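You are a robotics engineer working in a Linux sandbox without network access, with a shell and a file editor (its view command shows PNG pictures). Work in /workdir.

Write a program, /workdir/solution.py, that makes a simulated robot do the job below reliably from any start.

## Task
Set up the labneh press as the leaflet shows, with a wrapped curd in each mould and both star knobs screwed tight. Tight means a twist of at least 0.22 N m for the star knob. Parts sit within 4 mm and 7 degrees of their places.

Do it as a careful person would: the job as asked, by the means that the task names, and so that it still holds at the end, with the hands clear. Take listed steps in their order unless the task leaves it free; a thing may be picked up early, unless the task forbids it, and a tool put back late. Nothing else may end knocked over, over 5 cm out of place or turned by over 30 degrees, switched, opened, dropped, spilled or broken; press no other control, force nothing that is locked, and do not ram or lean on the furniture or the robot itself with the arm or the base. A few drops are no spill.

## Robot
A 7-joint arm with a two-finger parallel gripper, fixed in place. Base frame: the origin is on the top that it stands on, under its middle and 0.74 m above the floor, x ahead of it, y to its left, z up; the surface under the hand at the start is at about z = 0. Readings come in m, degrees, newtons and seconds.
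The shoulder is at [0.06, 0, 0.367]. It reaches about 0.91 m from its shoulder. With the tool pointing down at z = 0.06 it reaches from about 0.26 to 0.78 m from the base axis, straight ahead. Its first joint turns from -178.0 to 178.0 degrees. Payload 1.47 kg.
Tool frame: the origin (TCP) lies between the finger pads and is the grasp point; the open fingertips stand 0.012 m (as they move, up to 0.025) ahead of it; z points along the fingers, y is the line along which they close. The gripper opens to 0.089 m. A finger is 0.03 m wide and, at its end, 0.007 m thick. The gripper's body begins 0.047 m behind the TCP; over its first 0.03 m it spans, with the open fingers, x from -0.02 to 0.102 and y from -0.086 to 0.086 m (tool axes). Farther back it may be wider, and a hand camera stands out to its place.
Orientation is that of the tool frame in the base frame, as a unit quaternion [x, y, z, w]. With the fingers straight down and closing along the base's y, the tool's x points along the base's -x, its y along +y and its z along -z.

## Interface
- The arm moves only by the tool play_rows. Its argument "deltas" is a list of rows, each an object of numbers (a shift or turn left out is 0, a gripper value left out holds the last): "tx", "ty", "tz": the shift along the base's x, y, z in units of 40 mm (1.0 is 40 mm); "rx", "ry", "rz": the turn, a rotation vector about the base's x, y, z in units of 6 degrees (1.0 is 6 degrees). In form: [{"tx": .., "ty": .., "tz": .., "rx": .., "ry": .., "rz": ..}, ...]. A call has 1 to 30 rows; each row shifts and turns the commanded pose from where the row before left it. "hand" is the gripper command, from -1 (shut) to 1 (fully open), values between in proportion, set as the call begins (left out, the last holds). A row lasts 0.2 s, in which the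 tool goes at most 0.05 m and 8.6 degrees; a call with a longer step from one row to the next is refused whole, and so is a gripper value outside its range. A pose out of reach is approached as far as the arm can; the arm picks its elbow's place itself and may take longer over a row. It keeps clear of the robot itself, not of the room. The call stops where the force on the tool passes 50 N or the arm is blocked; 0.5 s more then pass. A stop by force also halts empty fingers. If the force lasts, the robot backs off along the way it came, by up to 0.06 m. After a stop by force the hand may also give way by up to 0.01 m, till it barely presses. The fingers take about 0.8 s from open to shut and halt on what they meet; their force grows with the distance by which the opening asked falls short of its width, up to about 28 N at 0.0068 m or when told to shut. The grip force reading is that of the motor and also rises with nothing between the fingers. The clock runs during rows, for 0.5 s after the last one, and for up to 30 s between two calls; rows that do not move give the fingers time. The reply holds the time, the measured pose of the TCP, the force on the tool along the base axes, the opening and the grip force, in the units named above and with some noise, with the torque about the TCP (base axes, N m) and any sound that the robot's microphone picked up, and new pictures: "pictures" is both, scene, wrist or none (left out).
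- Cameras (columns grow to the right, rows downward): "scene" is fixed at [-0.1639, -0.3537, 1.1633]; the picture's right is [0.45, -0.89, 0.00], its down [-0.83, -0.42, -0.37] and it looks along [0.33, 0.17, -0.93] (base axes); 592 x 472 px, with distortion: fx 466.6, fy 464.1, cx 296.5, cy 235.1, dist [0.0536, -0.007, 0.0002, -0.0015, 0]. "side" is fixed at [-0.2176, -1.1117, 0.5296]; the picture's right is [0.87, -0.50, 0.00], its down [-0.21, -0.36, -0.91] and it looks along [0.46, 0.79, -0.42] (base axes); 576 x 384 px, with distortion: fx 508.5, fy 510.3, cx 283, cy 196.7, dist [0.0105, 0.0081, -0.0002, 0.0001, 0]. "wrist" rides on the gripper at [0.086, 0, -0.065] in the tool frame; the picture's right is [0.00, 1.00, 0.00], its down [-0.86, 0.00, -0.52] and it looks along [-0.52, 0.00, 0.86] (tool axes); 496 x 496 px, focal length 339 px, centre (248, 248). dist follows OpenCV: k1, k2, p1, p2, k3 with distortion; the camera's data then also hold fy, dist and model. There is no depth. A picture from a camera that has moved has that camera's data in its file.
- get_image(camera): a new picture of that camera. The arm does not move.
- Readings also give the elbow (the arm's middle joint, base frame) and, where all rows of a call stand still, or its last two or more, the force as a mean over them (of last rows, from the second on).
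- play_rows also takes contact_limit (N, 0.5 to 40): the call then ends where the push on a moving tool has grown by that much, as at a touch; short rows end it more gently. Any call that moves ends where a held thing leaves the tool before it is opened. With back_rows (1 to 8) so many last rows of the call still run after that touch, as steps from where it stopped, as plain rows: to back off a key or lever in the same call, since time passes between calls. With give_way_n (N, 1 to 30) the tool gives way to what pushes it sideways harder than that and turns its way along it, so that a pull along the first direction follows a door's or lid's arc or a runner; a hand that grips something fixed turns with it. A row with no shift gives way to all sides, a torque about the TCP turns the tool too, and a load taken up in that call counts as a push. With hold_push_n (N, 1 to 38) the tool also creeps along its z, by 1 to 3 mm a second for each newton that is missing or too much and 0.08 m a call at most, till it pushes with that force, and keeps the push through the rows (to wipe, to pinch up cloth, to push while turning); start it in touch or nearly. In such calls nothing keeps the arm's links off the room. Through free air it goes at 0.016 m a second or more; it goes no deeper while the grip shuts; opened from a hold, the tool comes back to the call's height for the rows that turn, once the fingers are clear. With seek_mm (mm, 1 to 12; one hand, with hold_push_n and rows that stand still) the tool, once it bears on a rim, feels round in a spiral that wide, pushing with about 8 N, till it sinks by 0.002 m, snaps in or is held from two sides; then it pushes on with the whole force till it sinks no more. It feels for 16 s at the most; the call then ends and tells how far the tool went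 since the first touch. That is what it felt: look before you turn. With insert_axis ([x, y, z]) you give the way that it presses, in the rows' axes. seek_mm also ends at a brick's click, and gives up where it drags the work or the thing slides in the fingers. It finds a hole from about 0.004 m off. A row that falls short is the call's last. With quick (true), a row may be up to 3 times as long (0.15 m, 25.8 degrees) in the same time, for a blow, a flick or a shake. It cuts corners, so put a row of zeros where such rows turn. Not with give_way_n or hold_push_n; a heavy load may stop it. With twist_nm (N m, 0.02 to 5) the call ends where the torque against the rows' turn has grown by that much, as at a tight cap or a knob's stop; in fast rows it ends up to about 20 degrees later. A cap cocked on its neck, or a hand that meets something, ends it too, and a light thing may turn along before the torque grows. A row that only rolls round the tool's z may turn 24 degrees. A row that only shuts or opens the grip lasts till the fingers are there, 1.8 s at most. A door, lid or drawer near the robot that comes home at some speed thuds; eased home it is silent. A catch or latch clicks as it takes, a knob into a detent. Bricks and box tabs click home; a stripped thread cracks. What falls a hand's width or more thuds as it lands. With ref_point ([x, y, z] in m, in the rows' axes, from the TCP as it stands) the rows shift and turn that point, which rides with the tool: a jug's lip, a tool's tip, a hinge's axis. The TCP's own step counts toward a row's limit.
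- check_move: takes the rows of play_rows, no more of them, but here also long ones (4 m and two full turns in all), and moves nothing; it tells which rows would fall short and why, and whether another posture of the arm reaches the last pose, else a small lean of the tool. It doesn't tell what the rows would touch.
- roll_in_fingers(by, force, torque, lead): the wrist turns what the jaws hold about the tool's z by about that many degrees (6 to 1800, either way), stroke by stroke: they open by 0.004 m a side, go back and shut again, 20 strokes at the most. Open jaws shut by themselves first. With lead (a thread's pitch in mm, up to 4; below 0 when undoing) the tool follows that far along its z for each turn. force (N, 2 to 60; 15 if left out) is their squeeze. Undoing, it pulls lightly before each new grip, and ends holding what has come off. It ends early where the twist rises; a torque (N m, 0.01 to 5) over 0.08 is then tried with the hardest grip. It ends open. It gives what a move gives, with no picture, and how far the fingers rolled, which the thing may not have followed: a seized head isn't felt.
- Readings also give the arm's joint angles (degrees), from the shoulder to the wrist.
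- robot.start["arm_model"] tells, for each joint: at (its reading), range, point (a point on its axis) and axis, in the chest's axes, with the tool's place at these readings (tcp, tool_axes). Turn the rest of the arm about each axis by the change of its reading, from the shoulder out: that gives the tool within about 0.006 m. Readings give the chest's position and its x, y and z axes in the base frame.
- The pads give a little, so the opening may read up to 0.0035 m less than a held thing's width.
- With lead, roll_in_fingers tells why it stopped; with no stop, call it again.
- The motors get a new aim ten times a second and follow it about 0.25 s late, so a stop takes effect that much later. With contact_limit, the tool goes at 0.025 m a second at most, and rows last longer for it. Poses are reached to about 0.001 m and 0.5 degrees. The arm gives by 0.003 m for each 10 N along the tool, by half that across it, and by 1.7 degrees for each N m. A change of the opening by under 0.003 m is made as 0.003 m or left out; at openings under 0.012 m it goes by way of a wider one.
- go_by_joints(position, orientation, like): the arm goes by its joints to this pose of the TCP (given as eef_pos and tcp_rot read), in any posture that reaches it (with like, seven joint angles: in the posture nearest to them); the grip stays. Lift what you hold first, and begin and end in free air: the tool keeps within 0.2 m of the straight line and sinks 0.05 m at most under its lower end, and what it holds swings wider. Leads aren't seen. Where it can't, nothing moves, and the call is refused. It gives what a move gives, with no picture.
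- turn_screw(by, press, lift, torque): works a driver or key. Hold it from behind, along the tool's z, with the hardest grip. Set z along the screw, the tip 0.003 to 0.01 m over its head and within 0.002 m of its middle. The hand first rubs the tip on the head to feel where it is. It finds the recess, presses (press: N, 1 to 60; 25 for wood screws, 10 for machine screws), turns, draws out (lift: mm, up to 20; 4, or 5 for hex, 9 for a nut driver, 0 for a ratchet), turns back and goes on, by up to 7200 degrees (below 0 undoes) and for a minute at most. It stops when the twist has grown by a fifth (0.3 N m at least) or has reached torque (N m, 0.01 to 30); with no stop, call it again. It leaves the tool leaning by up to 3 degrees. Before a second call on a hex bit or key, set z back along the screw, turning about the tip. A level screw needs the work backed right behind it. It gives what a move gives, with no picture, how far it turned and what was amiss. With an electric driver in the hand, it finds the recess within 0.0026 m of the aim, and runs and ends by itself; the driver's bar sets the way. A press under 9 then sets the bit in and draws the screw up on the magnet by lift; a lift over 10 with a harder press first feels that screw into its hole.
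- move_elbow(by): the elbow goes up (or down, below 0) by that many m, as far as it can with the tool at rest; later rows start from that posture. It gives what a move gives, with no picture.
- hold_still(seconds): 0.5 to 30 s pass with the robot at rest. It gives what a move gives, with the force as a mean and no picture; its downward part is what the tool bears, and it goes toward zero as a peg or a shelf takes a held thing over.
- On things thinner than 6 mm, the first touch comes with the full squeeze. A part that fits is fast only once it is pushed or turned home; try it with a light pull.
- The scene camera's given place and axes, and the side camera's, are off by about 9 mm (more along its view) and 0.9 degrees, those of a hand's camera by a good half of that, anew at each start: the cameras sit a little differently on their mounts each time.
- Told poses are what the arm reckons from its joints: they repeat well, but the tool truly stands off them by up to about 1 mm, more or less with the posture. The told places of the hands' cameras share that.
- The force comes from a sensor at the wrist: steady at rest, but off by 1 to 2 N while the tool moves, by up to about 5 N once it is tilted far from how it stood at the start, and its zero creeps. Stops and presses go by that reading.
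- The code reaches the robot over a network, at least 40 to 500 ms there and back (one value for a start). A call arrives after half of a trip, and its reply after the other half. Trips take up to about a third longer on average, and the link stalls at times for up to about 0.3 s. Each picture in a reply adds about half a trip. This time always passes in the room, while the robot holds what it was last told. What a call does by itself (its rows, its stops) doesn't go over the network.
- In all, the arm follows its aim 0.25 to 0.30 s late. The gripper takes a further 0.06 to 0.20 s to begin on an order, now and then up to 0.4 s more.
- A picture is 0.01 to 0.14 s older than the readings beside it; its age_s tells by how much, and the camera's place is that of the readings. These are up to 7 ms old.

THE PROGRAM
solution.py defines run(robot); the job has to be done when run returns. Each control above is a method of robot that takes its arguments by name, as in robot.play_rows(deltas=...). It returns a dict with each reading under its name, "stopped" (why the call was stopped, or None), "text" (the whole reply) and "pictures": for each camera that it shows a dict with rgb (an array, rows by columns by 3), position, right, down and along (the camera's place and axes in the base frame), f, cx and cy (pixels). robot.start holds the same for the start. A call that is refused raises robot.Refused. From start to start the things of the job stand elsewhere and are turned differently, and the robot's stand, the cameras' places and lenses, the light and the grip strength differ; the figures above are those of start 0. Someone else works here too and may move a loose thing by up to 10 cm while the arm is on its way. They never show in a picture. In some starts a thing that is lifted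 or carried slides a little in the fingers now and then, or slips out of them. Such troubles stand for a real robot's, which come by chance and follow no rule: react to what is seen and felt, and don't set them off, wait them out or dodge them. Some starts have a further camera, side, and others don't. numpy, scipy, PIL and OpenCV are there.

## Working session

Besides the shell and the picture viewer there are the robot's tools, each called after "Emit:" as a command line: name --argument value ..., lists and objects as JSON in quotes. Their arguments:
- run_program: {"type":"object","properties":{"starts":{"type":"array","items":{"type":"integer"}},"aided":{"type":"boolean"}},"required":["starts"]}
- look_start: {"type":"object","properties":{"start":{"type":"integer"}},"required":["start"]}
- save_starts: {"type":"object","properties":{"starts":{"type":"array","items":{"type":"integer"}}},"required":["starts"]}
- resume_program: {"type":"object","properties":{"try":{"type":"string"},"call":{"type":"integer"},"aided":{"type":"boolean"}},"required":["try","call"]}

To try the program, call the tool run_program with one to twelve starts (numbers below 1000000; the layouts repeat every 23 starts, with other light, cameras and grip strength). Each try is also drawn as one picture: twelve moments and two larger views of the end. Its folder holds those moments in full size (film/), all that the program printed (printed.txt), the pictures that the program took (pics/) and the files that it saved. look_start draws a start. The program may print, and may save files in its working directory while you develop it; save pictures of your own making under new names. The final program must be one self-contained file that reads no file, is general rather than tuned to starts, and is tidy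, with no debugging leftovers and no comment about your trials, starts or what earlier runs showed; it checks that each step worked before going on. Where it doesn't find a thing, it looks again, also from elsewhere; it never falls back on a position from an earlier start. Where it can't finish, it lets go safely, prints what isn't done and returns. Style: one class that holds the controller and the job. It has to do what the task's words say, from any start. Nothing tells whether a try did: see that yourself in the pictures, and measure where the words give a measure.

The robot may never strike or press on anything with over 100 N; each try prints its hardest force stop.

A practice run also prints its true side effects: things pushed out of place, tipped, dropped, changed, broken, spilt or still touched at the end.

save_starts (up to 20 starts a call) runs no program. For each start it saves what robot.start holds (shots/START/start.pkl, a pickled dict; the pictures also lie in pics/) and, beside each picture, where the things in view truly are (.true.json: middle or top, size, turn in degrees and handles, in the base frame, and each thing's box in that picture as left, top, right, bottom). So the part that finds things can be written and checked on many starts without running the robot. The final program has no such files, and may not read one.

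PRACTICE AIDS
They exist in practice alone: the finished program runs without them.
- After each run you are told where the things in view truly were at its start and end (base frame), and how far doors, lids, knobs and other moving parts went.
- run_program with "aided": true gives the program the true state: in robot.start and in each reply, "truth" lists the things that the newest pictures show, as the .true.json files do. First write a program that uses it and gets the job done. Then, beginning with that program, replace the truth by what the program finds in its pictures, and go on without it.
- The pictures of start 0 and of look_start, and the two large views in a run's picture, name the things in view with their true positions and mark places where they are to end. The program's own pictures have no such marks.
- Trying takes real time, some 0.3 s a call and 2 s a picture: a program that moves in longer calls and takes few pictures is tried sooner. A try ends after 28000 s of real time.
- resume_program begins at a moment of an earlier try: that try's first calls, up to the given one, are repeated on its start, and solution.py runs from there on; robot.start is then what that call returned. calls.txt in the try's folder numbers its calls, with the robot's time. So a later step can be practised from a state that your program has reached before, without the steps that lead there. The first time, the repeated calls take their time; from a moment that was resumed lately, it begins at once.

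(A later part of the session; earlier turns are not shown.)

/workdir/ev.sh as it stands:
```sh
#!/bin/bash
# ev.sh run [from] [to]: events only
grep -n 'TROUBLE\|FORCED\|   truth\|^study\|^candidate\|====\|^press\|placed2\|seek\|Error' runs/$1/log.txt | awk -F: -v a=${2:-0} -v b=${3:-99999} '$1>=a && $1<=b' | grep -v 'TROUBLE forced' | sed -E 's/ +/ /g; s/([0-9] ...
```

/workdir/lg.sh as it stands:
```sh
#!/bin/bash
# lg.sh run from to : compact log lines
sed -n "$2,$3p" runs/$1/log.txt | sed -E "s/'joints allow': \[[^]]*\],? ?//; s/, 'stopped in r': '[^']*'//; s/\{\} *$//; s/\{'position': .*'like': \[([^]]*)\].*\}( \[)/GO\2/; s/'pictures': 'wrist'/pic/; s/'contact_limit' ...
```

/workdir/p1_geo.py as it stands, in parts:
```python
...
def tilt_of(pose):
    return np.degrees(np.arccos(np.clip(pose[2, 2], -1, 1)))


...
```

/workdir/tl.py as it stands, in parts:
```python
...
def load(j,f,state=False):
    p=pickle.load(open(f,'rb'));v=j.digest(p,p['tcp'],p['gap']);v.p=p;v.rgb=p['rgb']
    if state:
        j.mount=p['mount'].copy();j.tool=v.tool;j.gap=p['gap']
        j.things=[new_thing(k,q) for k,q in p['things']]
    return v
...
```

```bash
cd /workdir && ./ev.sh 030_start66 | cut -c1-130
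```

```text
57:==== juggle knob
71:==== held straight after 0 fails t 125.0
73:FORCED DROP knob 5 11
76: truth [([0.373 -0.707 0.011] 0) ([0.266 -0.365 0.011] 180)] tool [ 0.182 -0.313 0.163]
90:press base [ 0.142 -0.311 0. ] yaw 89.4 tilt 0.0 q 0.90 err [-0.1 -1. 0.5] T 0
101:candidate knob [ 0.265 -0.365 -0. ] yaw -9.9 tilt 0.0 q 0.31 err [-0.3 -0.8 -0. ] T 180
111:study knob [ 0.266 -0.365 0.022 ] yaw -90.0 tilt 180.0 q 0.58 err [-0. -0.6 0. ] T 180
147:study knob [ 0.526 -0.390 0.016] yaw -27.7 tilt 83.4 q 0.06 err [-10.8 16.2 6.8] T 180
153:TROUBLE the knob is not where it was
154: truth [([0.373 -0.707 0.011] 0) ([0.543 -0.416 0.011] 180)] tool [ 0.541 -0.407 0.097]
158:candidate knob [ 0.511 -0.377 0.024] yaw -105.0 tilt 90.0 q 1.00 err [-23.4 30.3 13.9] T 180
168:study knob [ 0.525 -0.390 0.016] yaw -25.4 tilt 83.3 q 0.05 err [-10.9 16.3 6.7] T 180
178:candidate knob [ 0.543 -0.416 -0. ] yaw -0.7 tilt 0.0 q 0.38 err [ 0.8 -0.7 -0. ] T 180
188:study knob [ 0.543 -0.416 0.022 ] yaw 172.9 tilt 180.0 q 0.64 err [ 0.9 -0.5 0. ] T 180
203:TROUBLE the knob is not in the fingers
204: truth [([0.373 -0.707 0.011] 0) ([0.6 -0.455 0.011] 180)] tool [ 0.543 -0.417 0.03 ]
208:candidate knob [ 0.543 -0.415 0.022 ] yaw 172.9 tilt 180.0 q 1.00 err [-56.1 39.4 0. ] T 180
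218:study knob [ 0.546 -0.424 0.010] yaw 30.0 tilt 60.0 q 0.00 err [-44.1 30.4 4.6] T 180
228:candidate knob [ 0.600 -0.454 -0. ] yaw 0.1 tilt 0.0 q 0.33 err [ 0.2 0.2 -0. ] T 180
238:study knob [ 0.600 -0.455 0.022 ] yaw 82.9 tilt 180.0 q 0.59 err [ 0.8 -0.1 0. ] T 180
274:==== held straight after 2 fails t 534.4
276:FORCED DROP knob 7 16
279: truth [([0.129 -0.489 0.011] 180) ([0.6 -0.455 0.011] 180)] tool [ 0.138 -0.401 0.205]
293:press base [ 0.142 -0.311 0. ] yaw 89.4 tilt 0.0 q 0.89 err [-0.1 -1.1 0.5] T 0
304:candidate knob [ 0.129 -0.489 -0. ] yaw 18.8 tilt 0.0 q 0.32 err [ 0.7 -0.5 -0. ] T 180
316:study knob [ 0.129 -0.489 0.022 ] yaw 180.0 tilt 180.0 q 0.59 err [ 0.5 -0.8 0. ] T 180
351:study knob [ 0.012 -0.593 0.012] yaw 121.2 tilt 68.0 q 0.11 err [ 4.2 -13. 5.8] T 0
357:TROUBLE the knob is not where it was
358: truth [([0.008 -0.57 0.011] 0) ([0.6 -0.455 0.011] 180)] tool [ 0.018 -0.602 0.106]
362:candidate knob [ 0.015 -0.588 0.024] yaw -135.0 tilt 75.0 q 1.00 err [ 10.1 -28.5 16.5] T 0
372:study knob [ 0.007 -0.596 0.017] yaw 131.0 tilt 84.1 q 0.10 err [ 0.2 -15.7 8. ] T 0
382:candidate knob [ 0.008 -0.570 -0. ] yaw -2.9 tilt 0.0 q 0.58 err [ 0.3 -0.7 -0. ] T 0
392:study knob [ 0.008 -0.570 0. ] yaw 115.9 tilt 0.0 q 0.64 err [ 0.3 -0.7 0. ] T 0
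448:study knob [ 0.553 -0.325 0.018] yaw 163.5 tilt 83.3 q 0.10 err [13.4 -4.5 8.4] T 0
454:TROUBLE the knob is not where it was
455: truth [([0.008 -0.57 0.011] 0) ([0.53 -0.318 0.011] 0)] tool [ 0.560 -0.337 0.106]
459:candidate knob [ 0.548 -0.330 0.024] yaw -150.0 tilt 75.0 q 1.00 err [ 27.4 -17.5 16.2] T 0
469:study knob [ 0.554 -0.324 0.017] yaw -150.1 tilt 86.1 q 0.09 err [13.5 -5.5 7.2] T 0
479:candidate knob [ 0.530 -0.318 -0. ] yaw -31.2 tilt 0.0 q 0.61 err [ 0.6 -0.1 -0. ] T 0
489:study knob [ 0.530 -0.317 0. ] yaw -91.9 tilt 0.0 q 0.60 err [0.3 0.1 0. ] T 0
503:==== held straight after 2 fails t 1027.1
513:==== juggle knob
527:==== held straight after 0 fails t 1059.9
529:FORCED DROP knob 7 15
532: truth [([0.192 -0.533 0.011] 0) ([0.147 -0.485 0.011] 180)] tool [ 0.305 -0.416 0.155]
546:press base [ 0.142 -0.311 0. ] yaw 89.4 tilt 0.0 q 0.89 err [-0.1 -1. 0.5] T 0
557:candidate knob [ 0.148 -0.487 -0. ] yaw -11.9 tilt 0.0 q 0.36 err [ 1.2 -2.8 -0. ] T 180
571:study knob [ 0.147 -0.486 0.022 ] yaw -146.3 tilt 180.0 q 0.59 err [ 0.8 -1.2 0. ] T 180
603:study knob [ 0.018 -0.583 0. ] yaw 136.8 tilt 0.0 q 0.62 err [ 0.2 -0.5 0. ] T 0
617:==== held straight after 0 fails t 1237.2
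627:==== juggle bar
647:==== held straight after 0 fails t 1282.7
649:FORCED DROP bar 7 28
652: truth [([0.347 -0.06 0.009] 0)] tool [ 0.354 -0.055 0.127]
669:candidate bar [ 0.348 -0.060 -0. ] yaw 46.1 tilt 0.0 q 0.71 err [ 1.4 -0.6 -0. ] T 0
679:study bar [ 0.348 -0.061 0.001] yaw 46.2 tilt 4.7 q 0.80 err [ 1.1 -0.9 1.5] T 0
728:study bar [ 0.474 -0.280 0. ] yaw -30.3 tilt 0.0 q 0.97 err [ 0.8 -0.2 0. ] T 0
743:==== held straight after 0 fails t 1451.5
745:FORCED DROP bar 2 14
748: truth [([0.412 -0.311 0.009] 0)] tool [ 0.407 -0.329 0.120]
763:candidate bar [ 0.412 -0.311 0. ] yaw 145.7 tilt 0.0 q 0.87 err [ 0.4 -0.6 0. ] T 0
773:study bar [ 0.412 -0.311 0. ] yaw 145.6 tilt 0.0 q 0.97 err [ 0.7 -0.4 0. ] T 0
788:==== held straight after 0 fails t 1517.1
```

```bash
cd /workdir
for r in $(ls runs | grep -E '^02[1-7]_'); do grep -A1 'TROUBLE' runs/$r/log.txt | grep -v '^--' | grep 'TROUBLE\|truth' | head -4 | paste - - | sed -E 's/ +/ /g; s/TROUBLE the //; s/tool.*//' | cut -c1-130 | sed "s/^/$r /"; done 2>/dev/null | head -60
```

```text
021_start1 curd has slipped from the fingers	 truth [([0.246, -0.162, 0.109], 1), ([0.333, -0.44, 0.026], 22)] 
021_start1 plunger is not where it was	 truth [([0.36, 0.057, 0.017], 0), ([0.192, -0.162, 0.089], 0)] 
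025_start25 fingers met something at the bar	 truth [([0.334, 0.375, 0.009], 0)] 
025_start25 wrist has no room to turn over	 truth [([0.133, -0.239, 0.252], 6)] 
025_start30 mould has slipped from the fingers	 truth [([0.53, 0.38, 0.028], 0), ([0.636, 0.334, 0.028], 0)] 
025_start30 bar has slipped from the fingers	 truth [([0.556, 0.131, 0.009], 0)] 
025_start35 tray has slipped from the fingers	 truth [([0.295, -0.321, 0.01], 0)] 
025_start35 fingers met something at the mould	 truth [([0.103, -0.458, 0.056], 0), ([0.219, 0.166, 0.028], 0)] 
025_start44 place for the mould is out of reach	 truth [([0.042, -0.27, 0.247], 1), ([0.167, 0.009, 0.028], 0)] 
025_start44 mould does not come up freely	 truth [([0.037, -0.334, 0.056], 0), ([0.167, 0.009, 0.028], 0)] 
026_start35 mould is not where it was	 truth [([0.103, -0.46, 0.056], 0), ([0.208, 0.263, 0.028], 0)] 
026_start35 collar has slipped from the fingers	 truth [([0.308, -0.663, 0.005], 0), ([0.298, -0.442, 0.013], 0)] 
026_start39 curd has slipped from the fingers	 truth [([0.225, -0.384, 0.024], 90), ([0.147, -0.189, 0.053], 0)] 
026_start39 curd is not where it was	 truth [([0.225, -0.384, 0.024], 90), ([0.147, -0.189, 0.053], 0)] 
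026_start50 plunger is not in the fingers	 truth [([0.298, -0.165, 0.017], 0), ([0.322, -0.013, 0.017], 0)] 
026_start60 tray is not in the fingers	 truth [([0.491, 0.2, 0.01], 0)] 
026_start60 curd has slipped from the fingers	 truth [([0.313, 0.242, 0.02], 0), ([0.49, -0.183, 0.053], 0)] 
027_start35 curd has slipped from the fingers	 truth [([0.246, -0.436, 0.028], 0), ([0.359, -0.477, 0.02], 0)] 
027_start35 knob has slipped from the fingers	 truth [([0.251, -0.682, 0.011], 0), ([0.293, -0.467, 0.019], 180)] 
027_start39 curd has slipped from the fingers	 truth [([0.358, -0.469, 0.02], 0), ([0.146, -0.191, 0.093], 0)] 
027_start44 mould has slipped from the fingers	 truth [([0.026, -0.354, 0.067], 57), ([0.167, 0.009, 0.028], 0)] 
027_start49 plunger is not in the fingers	 truth [([0.492, 0.216, 0.017], 0), ([0.702, 0.179, 0.017], 0)] 
027_start49 plunger has slipped from the fingers	 truth [([0.492, 0.216, 0.017], 0), ([0.322, 0.185, 0.017], 0)] 
027_start54 curd is not in the fingers	 truth [([0.4, -0.629, 0.02], 0), ([0.21, -0.252, 0.053], 0)] 
027_start56 mould does not sit in its place	 truth [([0.078, -0.232, 0.06], 5), ([0.378, 0.453, 0.028], 0)] 
027_start56 curd does not sit in its place	 truth [([0.075, -0.233, 0.053], 0), ([0.463, -0.109, 0.02], 0)] 
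027_start59 plunger is not where it was	 truth [([0.335, -0.05, 0.017], 0), ([0.402, 0.021, 0.017], 0)] 
```

```bash
cd /workdir && ./lg.sh 030_start65 118 135 170; echo ...; ./lg.sh 030_start65 162 186 170; echo; ./lg.sh 030_start63 262 290 170
```

```text
 #111 t251 play28 [0.2191 -0.3199 0.0954] F [0.3 -0.5 -0.2] g 0.0889 0.1 q [-40 31 -38 128 47 66 10] 
 #112 t253 play4 [0.2195 -0.3189 0.0801] F [0.1 -0.5 -0.1] g 0.0889 0.1 q [-41 33 -36 128 48 65 8] 
 #113 t254 play1 {hand 0.28} [0.2196 -0.3189 0.0801] F [0.1 -0.6 0.0] g 0.0568 0.0 q [-41 33 -36 128 48 65 8] 
 #114 t255 play1 {pic} [0.2196 -0.3189 0.0801] F [0.1 -0.5 -0.1] g 0.0568 0.1 q [-41 33 -36 128 48 65 8] 
view 29
hover knob [ 0.2396 -0.2882 0.022 ] yaw 0.0 tilt 180.0 q 0.42 err [ 0.6 -0.2 -0. ] true tilt 180 yaw -152.0
 #115 t257 play4 [0.2214 -0.3178 0.0758] F [0.3 -0.6 -0.1] g 0.0568 0.0 q [-41 34 -36 128 49 65 8] 
 #116 t261 play15 {cl: 6} [0.2385 -0.2901 0.0309] F [0.1 -0.6 0.0] g 0.0568 0.1 q [-40 38 -31 130 56 59 5] 
 #117 t263 play1 {hand -1.0} [0.2386 -0.2903 0.0309] F [-0.1 -0.6 -0.1] g 0.0356 27.7 q [-40 38 -31 130 56 59 5] 
 #118 t264 play1 {pic} [0.2386 -0.2903 0.0309] F [0.0 -0.5 0.0] g 0.0356 27.9 q [-40 38 -31 130 56 59 5] 
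view 30
held knob [ 0.2396 -0.2886 0.0221] yaw 71.1 tilt 178.6 q 0.34 err [ 0.4 -0.7 0.1] true tilt 180 yaw -152.0
 bias [ 0.12 -0.04 -0.17] [0. 1.25 0.05]
 #119 t267 play13 {cl: 8.0} [0.238 -0.2898 0.0666] F [-0.1 -0.3 -0.1] g 0.0132 2.1 q [-38 32 -34 132 51 61 9] {'stopped': 'stopped in row 8: the held thing left the tool;
TROUBLE the knob has slipped from the fingers
 truth [([0.449 -0.363 0.011] 0) ([0.238 -0.288 0.011] 180)] tool [ 0.238 -0.2898 0.0666]
 #121 t269 play4 [0.2383 -0.2899 0.0667] F [0.3 -0.5 -0.4] g 0.0 20.2 q [-38 32 -34 132 51 61 9] 
 #122 t270 play1 [0.2382 -0.2899 0.0667] F [0.2 -0.5 -0.3] g 0.0 20.7 q [-38 32 -34 132 51 61 9] 
...
 #149 t342 play14 [0.1772 -0.2426 0.27] F [0.0 0.1 0.1] g 0.0884 0.1 q [-15 -53 -45 157 -37 71 32] 
 #150 t344 go_b0 GO [0.1781 -0.2451 0.2789] F [0.0 -0.1 -0.2] g 0.0884 0.0 q [-63 -38 -2 158 -1 60 1] 
 #151 t345 play2 [0.1784 -0.2452 0.2792] F [0.0 0.0 0.1] g 0.0884 0.1 q [-63 -38 -2 158 -1 60 1] 
 #153 t350 play19 [0.2133 -0.3144 0.0811] F [0.4 -0.6 0.0] g 0.0884 0.0 q [-67 24 -11 134 42 53 20] 
 #154 t352 play1 {hand 0.28} [0.2132 -0.3141 0.081] F [0.3 -0.6 -0.1] g 0.0563 0.0 q [-67 24 -11 134 42 53 20] 
 #155 t353 play1 {pic} [0.2132 -0.3141 0.081] F [0.1 -0.5 0.1] g 0.0563 0.0 q [-67 24 -11 134 42 53 20] 
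view 37
hover knob [ 0.2383 -0.2884 0.022 ] yaw -45.0 tilt 180.0 q 0.40 err [ 0.3 -0.4 -0. ] true tilt 180 yaw -163.0
 #156 t355 play4 [0.2146 -0.3132 0.0759] F [0.4 -0.3 0.2] g 0.0563 0.2 q [-67 25 -11 134 43 52 19] 
 #157 t359 play15 {cl: 6} [0.2366 -0.2903 0.0303] F [0.0 -0.6 -0.1] g 0.0563 0.1 q [-68 32 -5 135 50 45 15] 
 #158 t360 play1 {hand -1.0} [0.2366 -0.2904 0.0303] F [0.2 -0.5 0.2] g 0.0356 28.1 q [-68 31 -5 135 50 45 15] 
 #159 t361 play1 {pic} [0.2366 -0.2904 0.0303] F [0.0 -0.5 0.3] g 0.0356 27.8 q [-68 31 -5 135 50 45 15] 
view 38
held knob [ 0.2384 -0.289 0.022 ] yaw 21.2 tilt 179.8 q 0.37 err [ 0.4 -1. 0. ] true tilt 180 yaw -164.0
 bias [ 0.25 -0.28 -0.17] [0. 0.05 0.08]
 #160 t365 play13 {cl: 8.3} [0.2359 -0.2905 0.0752] F [0.2 -0.5 -0.4] g 0.0356 27.9 q [-66 23 -7 138 46 49 20] 
 #161 t366 play1 {pic} [0.2359 -0.2905 0.0752] F [0.2 -0.3 -0.5] g 0.0356 27.7 q [-66 23 -7 138 46 49 20] 
view 39
 supports 0.46 0.53 0.54
held knob [ 0.2377 -0.289 0.0671] yaw -165.2 tilt 179.2 q 0.53 err [-0.2 -0.9 0.1] true tilt 180 yaw -164.0
 slide [ 0.09 -0.24 -0.24] [-0. -0.75 0.01]
 #163 t374 play22 [0.2216 -0.2973 0.0722] F [-0.1 0.2 -0.5] g 0.0356 28.4 q [46 78 -48 139 171 -5 -45] {'stopped': 'stopped in row 18: the arm was blocked (hand on someth
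TROUBLE the arm was stopped on its way: stopped in row 18: the arm was blocked (hand on something outside); the commanded pose is now the measured one
 truth [([0.449 -0.363 0.011] 0) ([0.215 -0.315 0.07] 88)] tool [ 0.2216 -0.2973 0.0722]
 #165 t376 play4 [0.2214 -0.2968 0.0717] F [-0.1 0.0 -0.5] g 0.0356 27.5 q [46 78 -48 139 171 -5 -45] {'hardest pres': '43 N' 'stops so far': 1}

 #243 t556 play12 [0.3791 -0.4096 0.0934] F [0.1 0.6 -0.5] g 0.0888 0.0 q [-39 32 -13 116 13 33 -22] 
 #244 t557 play1 {hand 0.28} [0.3791 -0.4096 0.0934] F [0.1 0.6 -0.7] g 0.0567 0.0 q [-39 32 -13 116 13 33 -22] 
 #245 t558 play1 {pic} [0.3791 -0.4096 0.0934] F [0.1 0.6 -0.6] g 0.0567 0.0 q [-39 32 -13 116 13 33 -22] 
view 64
hover knob [ 0.379 -0.4115 0.0311] yaw -175.3 tilt 176.0 q 0.38 err [ 0.3 -0.7 1.1] true tilt 180 yaw 110.0
 #246 t560 play4 [0.3794 -0.4107 0.0887] F [0.0 0.5 -0.5] g 0.0567 0.1 q [-39 33 -13 116 14 32 -21] 
 #247 t563 play14 {cl: 6} [0.3794 -0.4104 0.0337] F [0.2 0.6 -0.5] g 0.0567 0.1 q [-41 41 -10 114 16 26 -23] 
 #248 t565 play1 {hand -1.0} [0.3794 -0.4104 0.0337] F [0.3 0.7 -0.5] g 0.0357 28.5 q [-41 41 -11 114 16 26 -23] 
 #249 t566 play1 {pic} [0.3794 -0.4104 0.0337] F [0.2 0.7 -0.6] g 0.0357 28.4 q [-41 41 -11 114 16 26 -23] 
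view 65
held knob [ 0.3807 -0.4127 0.0329] yaw -131.5 tilt 174.7 q 0.32 err [ 1.6 -1.7 2.9] true tilt 180 yaw 110.0
 bias [ 2.08 -0.08 -1.81] [ 0. -2.11 -0.01]
 #250 t569 play12 {cl: 8.6} [0.3796 -0.4108 0.0789] F [0.2 0.7 -1.0] g 0.0357 27.9 q [-39 34 -13 116 14 31 -21] 
 #251 t570 play1 {pic} [0.3796 -0.4107 0.0788] F [0.3 0.7 -1.1] g 0.0357 27.9 q [-39 34 -13 116 14 31 -21] 
view 66
 supports 0.48 0.42 0.45
held knob [ 0.3798 -0.4119 0.0765] yaw -154.7 tilt 175.5 q 0.42 err [ 0.9 -0. 1.5] true tilt 180 yaw 110.0
 slide [ 0.53 -0.17 -0.28] [ 0. -0.85 0.06]
 #253 t577 play22 [0.0188 -0.536 0.0658] F [2.1 2.1 -0.8] g 0.0357 28.1 q [-163 91 47 132 -31 -49 -68] 
 #255 t583 play17 [0.0393 -0.2697 0.2706] F [0.2 0.5 -0.7] g 0.0357 28.7 q [-12 46 -111 138 -134 -70 124] 
 #256 t586 play11 [0.0893 -0.3163 0.2059] F [-1.0 1.3 -0.6] g 0.0357 28.1 q [-35 31 -82 140 -118 -62 108] 
 #257 t589 play11 [0.15 -0.3854 0.2449] F [-1.2 1.8 -0.6] g 0.0357 28.3 q [-40 22 -72 142 -98 -60 92] 
 #258 t592 play11 [0.1785 -0.4325 0.3164] F [-0.8 2.1 -0.7] g 0.0357 28.3 q [-35 9 -72 143 -88 -53 82] 
 #259 t594 play11 [0.1881 -0.453 0.38] F [-0.4 2.1 -0.9] g 0.0357 27.9 q [-31 -11 -70 144 -85 -37 74] 
 #260 t597 play11 [0.1861 -0.4563 0.449] F [0.3 2.3 -1.0] g 0.0357 28.2 q [-40 -26 -55 146 -80 -23 65] 
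 #261 t600 play11 [0.0927 -0.4828 0.358] F [1.9 2.0 -0.6] g 0.0357 27.8 q [-40 -26 -56 146 -79 7 64] 
 #262 t602 play11 [0.0369 -0.4749 0.3249] F [3.1 1.5 -0.7] g 0.0 22.8 q [-44 -24 -52 146 -78 19 64] {'stopped': 'stopped in row 5: the held thing left the tool; the comma
TROUBLE the knob has slipped from the fingers
 truth [([0.2 -0.469 0.011] 0) ([0.037 -1.078 -0.696] 175)] tool [ 0.0369 -0.4749 0.3249]
```

```bash
cd /workdir && ./ev.sh 030_start58 | grep -v 'candidate\|^[0-9]*:press' | cut -c1-120 | awk 'NR<=50' ; echo ...; ./ev.sh 030_start58 | grep -n 'juggle bar'
```

```text
56:==== juggle knob
70:==== held straight after 0 fails t 117.9
72:FORCED DROP knob 3 15
75: truth [([0.251 -0.682 0.011] 0) ([0.344 -0.416 0.011] 0)] tool [ 0.288 -0.436 0.128]
115:study knob [ 0.343 -0.416 0. ] yaw -19.4 tilt 0.0 q 0.63 err [-0.4 -0.2 0. ] T 0
130:==== held straight after 0 fails t 225.3
132:FORCED DROP knob 3 17
135: truth [([0.26 -0.627 0.018] 90) ([0.344 -0.416 0.011] 0)] tool [ 0.227 -0.597 0.204]
170:study knob [ 0.250 -0.622 0.019] yaw 31.2 tilt 90.6 q 0.44 err [0.3 0.2 1.5] T 90
203:study knob [ 0.250 -0.622 0.019] yaw -24.1 tilt 89.0 q 0.45 err [0.5 0.5 1.5] T 90
223:study knob [ 0.139 -0.524 0.130] yaw 76.4 tilt 100.8 q 0.02 err [-118. 113.1 110.4] T 90
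246:study knob [ 0.260 -0.433 0.053] yaw -33.9 tilt 73.0 q 0.08 err [-81.4 -27.7 46.1] T 0
269:study knob [ 0.250 -0.622 0.019] yaw -30.4 tilt 90.7 q 0.47 err [0.3 0.4 1.5] T 90
279:study knob [ 0.343 -0.416 0. ] yaw -20.3 tilt 0.0 q 0.63 err [-0.4 -0.2 0. ] T 0
294:TROUBLE the knob is not in the fingers
295: truth [([0.26 -0.627 0.018] 90) ([0.371 -0.47 0.011] 0)] tool [ 0.343 -0.416 0.030]
318:study knob [ 0.371 -0.469 0. ] yaw -80.3 tilt 0.0 q 0.62 err [0.4 0.8 0. ] T 0
356:study knob [ 0.519 -0.384 0. ] yaw -133.7 tilt 0.0 q 0.57 err [0.3 0.1 0. ] T 0
370:==== held straight after 1 fails t 803.2
380:==== juggle knob
394:==== held straight after 0 fails t 834.0
396:FORCED DROP knob 1 10
399: truth [([0.545 -0.258 0.011] 0) ([0.303 -0.532 0.019] 180)] tool [ 0.318 -0.490 0.122]
465:study knob [ 0.303 -0.531 0.03 ] yaw 166.0 tilt 180.0 q 0.66 err [0.2 0.3 0. ] T 180
475:study knob [ 0.303 -0.531 0.03 ] yaw 56.3 tilt 180.0 q 0.65 err [0. 0.2 0. ] T 180
522:study knob [ 0.470 -0.168 0.018] yaw 126.7 tilt 84.0 q 0.00 err [43.3 4.7 1.4] T 90
531:TROUBLE the knob is not where it was
532: truth [([0.545 -0.258 0.011] 0) ([0.421 -0.164 0.018] 90)] tool [ 0.508 -0.168 0.093]
546:study knob [ 0.471 -0.167 0.019] yaw 179.1 tilt 90.3 q 0.00 err [43.7 4.9 1.4] T 90
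566:study knob [ 0.431 -0.168 0.020] yaw -157.8 tilt 92.9 q 0.42 err [0.8 0.7 1.6] T 90
580:study knob [ 0.297 -0.413 0.024] yaw -116.2 tilt 108.5 q 0.05 err [-133.4 -251.8 3.1] T 90
619:study knob [ 0.431 -0.168 0.020] yaw -158.9 tilt 93.1 q 0.44 err [0.7 0.6 1.6] T 90
642:study knob [ 0.244 -0.302 0.026] yaw 53.7 tilt 127.4 q 0.14 err [-168.6 -134.4 1.9] T 90
666:study knob [0.152 0.032 0.096] yaw 42.3 tilt 122.5 q 0.06 err [-259.3 196.3 72.5] T 90
700:study knob [ 0.544 -0.258 0.012] yaw 28.5 tilt 0.0 q 0.10 err [-0.5 -0.8 12.5] T 0
729:study knob [ 0.431 -0.168 0.019] yaw -159.3 tilt 92.3 q 0.44 err [0.8 0.7 1.4] T 90
765:study knob [ 0.429 -0.168 0.017] yaw 172.2 tilt 84.3 q 0.38 err [-1.4 -0.3 0.9] T 90
803:study knob [ 0.368 -0.161 0. ] yaw -84.7 tilt 0.0 q 0.58 err [0.1 0.5 0. ] T 0
817:==== held straight after 1 fails t 1836.7
827:==== juggle bar
865:==== held straight after 0 fails t 1915.8
867:FORCED DROP bar 3 15
870: truth [([0.353 -0.202 0.009] 180)] tool [ 0.338 -0.274 0.126]
895:study bar [ 0.352 -0.202 0. ] yaw 162.7 tilt 0.0 q 0.98 err [-0.1 -0.3 0. ] T 180
910:==== held straight after 0 fails t 1978.2
912:FORCED DROP bar 2 13
915: truth [([0.34 -0.233 0.009] 180)] tool [ 0.329 -0.284 0.122]
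940:study bar [ 0.339 -0.232 0.000] yaw 156.6 tilt 3.4 q 0.87 err [-0.6 -0.4 0.9] T 180
960:TROUBLE the bar is not in the fingers
961: truth [([0.336 -0.246 0.009] 180)] tool [ 0.364 -0.233 0.041]
...
61:827:==== juggle bar
```

```bash
cd /workdir && ./lg.sh 030_start58 940 961 175; ./ev.sh 030_start58 960 | grep -v '^[0-9]*:press' | cut -c1-120 | awk 'NR<=22'; ./ev.sh 030_start58 960 | grep TROUBLE; ./lg.sh 030_start58 282 295 150; ./lg.sh 030_start66 189 203 150
```

```text
study bar [ 0.3396 -0.2329 0.0009] yaw 156.6 tilt 3.4 q 0.87 err [-0.6 -0.4 0.9] true tilt 180 yaw 157.0
 #815 t2029 play13 [0.2803 -0.157 0.2702] F [0.5 0.2 0.0] g 0.0888 0.1 q [-165 54 134 157 -38 71 33] {'hardest pres': '54 N' 'stops so far': 1}
 #816 t2031 go_b0 GO [0.2801 -0.1487 0.1687] F [0.7 0.4 -0.2] g 0.0888 0.0 q [-122 22 89 144 -24 67 21] {'hardest pres': '54 N' 'stops so far': 1}
 #817 t2033 go_b0 GO [0.2628 -0.2059 0.2052] F [0.3 -0.1 0.1] g 0.0888 0.0 q [-76 -7 42 145 -13 64 11] {'hardest pres': '54 N' 'stops so far': 1}
 #818 t2034 go_b0 GO [0.2813 -0.1575 0.2789] F [0.2 0.1 0.1] g 0.0888 0.1 q [-35 -38 0 158 0 60 0] {'hardest pres': '54 N' 'stops so far': 1}
 #819 t2036 play2 [0.2815 -0.1579 0.2791] F [0.4 -0.2 0.0] g 0.0888 0.1 q [-35 -38 0 158 0 60 0] {'hardest pres': '54 N' 'stops so far': 1}
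 #821 t2038 play11 [0.3677 -0.2193 0.0944] F [0.4 -0.2 0.3] g 0.0888 0.1 q [-38 14 6 146 -48 25 36] {'hardest pres': '54 N' 'stops so far': 1}
 #822 t2040 play1 {hand 0.12} [0.3677 -0.2193 0.0944] F [0.6 0.0 0.4] g 0.0501 0.1 q [-38 14 6 146 -48 25 36] {'hardest pres': '54 N' 'stops so far': 1}
 #823 t2040 play1 {pic} [0.3677 -0.2193 0.0944] F [0.5 -0.2 0.3] g 0.0501 0.1 q [-38 14 6 146 -48 25 36] {'hardest pres': '54 N' 'stops so far': 1}
view 215
hover bar [ 0.3405 -0.2321 0.0009] yaw 156.8 tilt 3.4 q 0.73 err [0.3 0.4 0.9] true tilt 180 yaw 157.0
 #824 t2042 play4 [0.3678 -0.2193 0.09] F [0.6 0.0 0.3] g 0.0501 0.1 q [-38 15 5 146 -48 24 35] {'hardest pres': '54 N' 'stops so far': 1}
 #825 t2046 play15 {cl: 6} [0.3621 -0.2338 0.0356] F [0.3 -0.1 0.3] g 0.0501 0.0 q [-35 26 -3 141 -62 17 47] {'hardest pres': '54 N' 'stops so far': 1}
 #826 t2047 play1 {hand -1.0} [0.3646 -0.2335 0.0407] F [1.8 2.5 11.8] g 0.0 21.4 q [-35 26 -2 142 -61 17 46] {'hardest pres': '54 N' 'stops so far': 1}
 #827 t2048 play1 {pic} [0.3646 -0.2336 0.0407] F [2.0 2.6 11.7] g 0.0 22.0 q [-35 26 -2 142 -61 17 46] {'hardest pres': '54 N' 'stops so far': 1}
view 216
held bar [ 0.3417 -0.2343 0.006 ] yaw 156.5 tilt 16.3 q 0.07 err [ 6.6 14. 5.6] true tilt 180 yaw 156.0
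 bias [-0.49 0.43 0.18] [0.01 0.09 0.41]
 #828 t2049 play1 [0.3646 -0.2336 0.0407] F [1.9 2.4 11.7] g 0.0 22.3 q [-35 26 -2 142 -61 17 46] {'hardest pres': '54 N' 'stops so far': 1}
 #829 t2051 play1 {hand -0.05} [0.3641 -0.233 0.0411] F [0.4 -0.2 0.1] g 0.0417 0.1 q [-35 25 -2 142 -61 17 46] {'hardest pres': '54 N' 'stops so far': 1}
TROUBLE the bar is not in the fingers
 truth [([0.336 -0.246 0.009] 180)] tool [ 0.3641 -0.233 0.0411]
960:TROUBLE the bar is not in the fingers
961: truth [([0.336 -0.246 0.009] 180)] tool [ 0.364 -0.233 0.041]
977:candidate bar [ 0.336 -0.244 -0. ] yaw 156.4 tilt 0.0 q 0.77 err [ 0.9 1.2 -0. ] T 180
990:study bar [ 0.331 -0.250 0.014] yaw 155.9 tilt 66.5 q 0.36 err [-1.5 3.2 9.1] T 180
991:candidate bar [ 0.336 -0.244 -0. ] yaw 156.4 tilt 0.0 q 0.77 err [ 0.9 1.2 -0. ] T 180
1001:study bar [ 0.329 -0.249 0.014] yaw 155.8 tilt 65.9 q 0.36 err [-3.4 3.8 9.2] T 180
1030:candidate bar [ 0.337 -0.245 -0. ] yaw 156.3 tilt 0.0 q 0.79 err [ 1.2 0.1 -0. ] T 180
1040:study bar [ 0.331 -0.250 0.014] yaw 156.0 tilt 65.0 q 0.34 err [-1.5 2.7 9. ] T 180
1053:candidate bar [ 0.341 -0.233 0.029] yaw 156.8 tilt 98.4 q 0.39 err [ 2.2 3.9 18.9] T 180
1063:study bar [ 0.332 -0.252 0.020] yaw 156.2 tilt 58.2 q 0.35 err [-0.8 0.3 16.2] T 180
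1073:candidate bar [ 0.104 -0.329 0.128] yaw 147.8 tilt 40.9 q 0.02 err [-229.5 -78.3 126.1] T 180
1083:candidate bar [ 0.332 -0.408 0.064] yaw 151.1 tilt 28.0 q 0.00 err [ 0.4 -162.8 63.1] T 180
1098:candidate bar [ 0.458 -0.087 0.004] yaw 153.7 tilt 31.6 q 0.00 err [124.5 162.9 2.7] T 180
1126:candidate bar [ 0.337 -0.245 -0. ] yaw 156.3 tilt 0.0 q 0.76 err [ 1.2 0.4 -0. ] T 180
1136:study bar [ 0.331 -0.250 0.015] yaw 155.6 tilt 67.4 q 0.36 err [-1.5 3. 9.6] T 180
1162:candidate bar [ 0.336 -0.246 0. ] yaw 156.2 tilt 0.0 q 0.81 err [ 0.9 -0.3 0. ] T 180
1172:study bar [ 0.332 -0.250 0.014] yaw 156.3 tilt 70.6 q 0.37 err [-0.6 3.6 8.2] T 180
1173:TROUBLE the bar is out of reach
1174: truth [([0.336 -0.246 0.009] 180)] tool [ 0.385 -0.223 0.169]
1192:candidate bar [ 0.336 -0.245 -0. ] yaw 156.3 tilt 0.0 q 0.85 err [ 0.3 0.2 -0. ] T 180
1205:study bar [ 0.331 -0.250 0.014] yaw 155.9 tilt 64.8 q 0.36 err [-1.6 2.9 9.1] T 180
1234:candidate bar [ 0.337 -0.246 -0. ] yaw 156.3 tilt 0.0 q 0.75 err [ 1.1 -0.1 -0. ] T 180
960:TROUBLE the bar is not in the fingers
1173:TROUBLE the bar is out of reach
1383:TROUBLE the bar is out of reach
1584:TROUBLE the bar is out of reach
1804:TROUBLE the bar is not in the fingers
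 #257 t646 play1 {pic} [0.3429 -0.4162 0.0911] F [-0.3 -0.1 -0.1] g 0.0561 0.1 q [-42 30 -13 121 12 30 76] 
view 71
hover knob [ 0.3435 -0.4162 0. ] yaw -20.6 tilt 0.0 q 0.59 err [-0.5 -0.2 0. ] true tilt 0 yaw -171.0
 #258 t648 play4 [0.3437 -0.4157 0.0853] F [-0.4 -0.1 0.1] g 0.0561 0.2 q [-43 31 -12 120 14 30 75] 
 #259 t651 play14 {cl: 6} [0.3432 -0.4161 0.0306] F [-0.2 -0.1 0.2] g 0.0561 0.1 q [-44 39 -10 118 16 24 74] 
 #260 t653 play1 {hand -1.0} [0.3431 -0.4161 0.0305] F [-0.4 -0.1 0.1] g 0.0 20.9 q [-44 39 -10 118 16 24 74] 
 #261 t653 play1 {pic} [0.3432 -0.4161 0.0305] F [-0.3 -0.1 0.2] g 0.0 20.8 q [-44 39 -10 118 16 24 74] 
view 72
held knob [ 0.3434 -0.416 -0.0001] yaw -20.6 tilt 0.2 q 0.00 err [-27.6 54. -0.1] true tilt 0 yaw -171.0
 bias [-0. 0. 0.] [-0. 0. 0.]
 #262 t654 play1 [0.3432 -0.4161 0.0305] F [-0.2 -0.2 0.2] g 0.0 20.8 q [-44 39 -10 118 16 24 74] 
 #263 t656 play1 {hand 0.06} [0.3431 -0.416 0.0304] F [-0.4 -0.2 0.2] g 0.0477 0.1 q [-44 39 -10 118 16 23 74] 
TROUBLE the knob is not in the fingers
 truth [([0.26 -0.627 0.018] 90) ([0.371 -0.47 0.011] 0)] tool [ 0.3431 -0.416 0.0304]
 #167 t377 play16 [0.5246 -0.448 0.0797] F [-0.7 -0.8 -0.2] g 0.0884 0.0 q [-53 67 -3 56 36 75 52] {'hardest pres': '55 N' 'stops so far': 1}
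 #168 t378 play1 {hand 0.28} [0.5246 -0.448 0.0797] F [-0.6 -0.7 -0.1] g 0.0564 0.0 q [-53 67 -3 56 36 75 52] {'hardest pres': '55 N' 'stops so far': 
 #169 t379 play1 {pic} [0.5246 -0.448 0.0797] F [-0.5 -0.8 -0.2] g 0.0564 0.0 q [-53 67 -3 56 36 75 52] {'hardest pres': '55 N' 'stops so far': 1}
view 45
hover knob [ 0.5439 -0.4156 0.022 ] yaw 172.9 tilt 180.0 q 0.42 err [0.9 0.4 0. ] true tilt 180 yaw -32.0
 #170 t381 play4 [0.5252 -0.4446 0.076] F [-0.6 -1.0 0.0] g 0.0564 0.0 q [-53 66 -3 59 37 73 52] {'hardest pres': '55 N' 'stops so far': 1}
 #171 t384 play15 {cl: 6} [0.5436 -0.4178 0.03] F [-0.6 -1.0 -0.1] g 0.0564 0.1 q [-50 69 -2 61 38 68 51] {'hardest pres': '55 N' 'stops so far': 1}
 #172 t386 play1 {hand -1.0} [0.5436 -0.4178 0.0301] F [-0.6 -0.9 -0.4] g 0.0 22.7 q [-50 69 -2 61 38 68 51] {'hardest pres': '55 N' 'stops so far': 1
 #173 t387 play1 {pic} [0.5436 -0.4178 0.0301] F [-0.5 -1.2 -0.2] g 0.0 22.7 q [-50 69 -2 61 38 68 51] {'hardest pres': '55 N' 'stops so far': 1}
view 46
held knob [ 0.5448 -0.4162 0.0223] yaw 77.1 tilt 179.5 q 0.09 err [-55.1 38.8 0.3] true tilt 180 yaw -32.0
 bias [-0.08 -0.13 -0.18] [-0. -0.53 -0.04]
 #174 t388 play1 [0.5436 -0.4178 0.0301] F [-0.5 -0.9 -0.2] g 0.0 23.2 q [-50 69 -2 61 38 68 51] {'hardest pres': '55 N' 'stops so far': 1}
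 #175 t389 play1 {hand 0.06} [0.5436 -0.4178 0.03] F [-0.6 -0.9 0.0] g 0.048 0.0 q [-50 69 -2 61 38 68 51] {'hardest pres': '55 N' 'stops so far': 1}
TROUBLE the knob is not in the fingers
```

```bash
cd /workdir && python3 - <<'EOF'
from tl import *
import os
for f in sorted(glob.glob('runs/030_start58/state*_rec.pkl'))[:5]:
    s=pickle.load(open(f,'rb'))
    print(os.path.basename(f),[(t.pose[:3,3].round(3).tolist(),round(tilt_of(t.pose)),t.troubles) for t in s['things'] if t.kind=='knob'], 'held' if s['held'] else '')
EOF
./ev.sh 030_start58 150 290 | cut -c1-110
```

```text
state067_rec.pkl [([0.415, -0.429, -0.0], 0, 0), ([0.252, -0.682, -0.0], 0, 0)] held
state1030_rec.pkl [([0.546, -0.258, 0.0], 0, 5), ([0.477, -0.432, 0.0], 0, 5)] 
state119_rec.pkl [([0.251, -0.682, -0.0], 0, 0), ([0.344, -0.416, 0.0], 0, 1)] held
state1233_rec.pkl [([0.546, -0.258, 0.0], 0, 5), ([0.477, -0.432, 0.0], 0, 5)] 
state1424_rec.pkl [([0.546, -0.258, 0.0], 0, 5), ([0.477, -0.432, 0.0], 0, 5)] 
160:candidate knob [ 0.264 -0.629 -0. ] yaw 9.4 tilt 0.0 q 0.19 err [ 4.7 -2.3 -7. ] T 90
170:study knob [ 0.250 -0.622 0.019] yaw 31.2 tilt 90.6 q 0.44 err [0.3 0.2 1.5] T 90
192:candidate knob [ 0.265 -0.628 -0. ] yaw -20.2 tilt 0.0 q 0.23 err [ 5. -1.4 -7. ] T 90
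203:study knob [ 0.250 -0.622 0.019] yaw -24.1 tilt 89.0 q 0.45 err [0.5 0.5 1.5] T 90
213:candidate knob [ 0.130 -0.491 0.119] yaw -38.0 tilt 76.6 q 0.05 err [-125.9 125.1 104.3] T 90
223:study knob [ 0.139 -0.524 0.130] yaw 76.4 tilt 100.8 q 0.02 err [-118. 113.1 110.4] T 90
236:candidate knob [ 0.266 -0.446 0.046] yaw -46.2 tilt 116.2 q 0.23 err [-70.1 -37.5 30.4] T 0
246:study knob [ 0.260 -0.433 0.053] yaw -33.9 tilt 73.0 q 0.08 err [-81.4 -27.7 46.1] T 0
259:candidate knob [ 0.282 -0.634 0.025] yaw 128.5 tilt 41.1 q 0.12 err [15.9 -3.6 15.5] T 90
269:study knob [ 0.250 -0.622 0.019] yaw -30.4 tilt 90.7 q 0.47 err [0.3 0.4 1.5] T 90
279:study knob [ 0.343 -0.416 0. ] yaw -20.3 tilt 0.0 q 0.63 err [-0.4 -0.2 0. ] T 0
```

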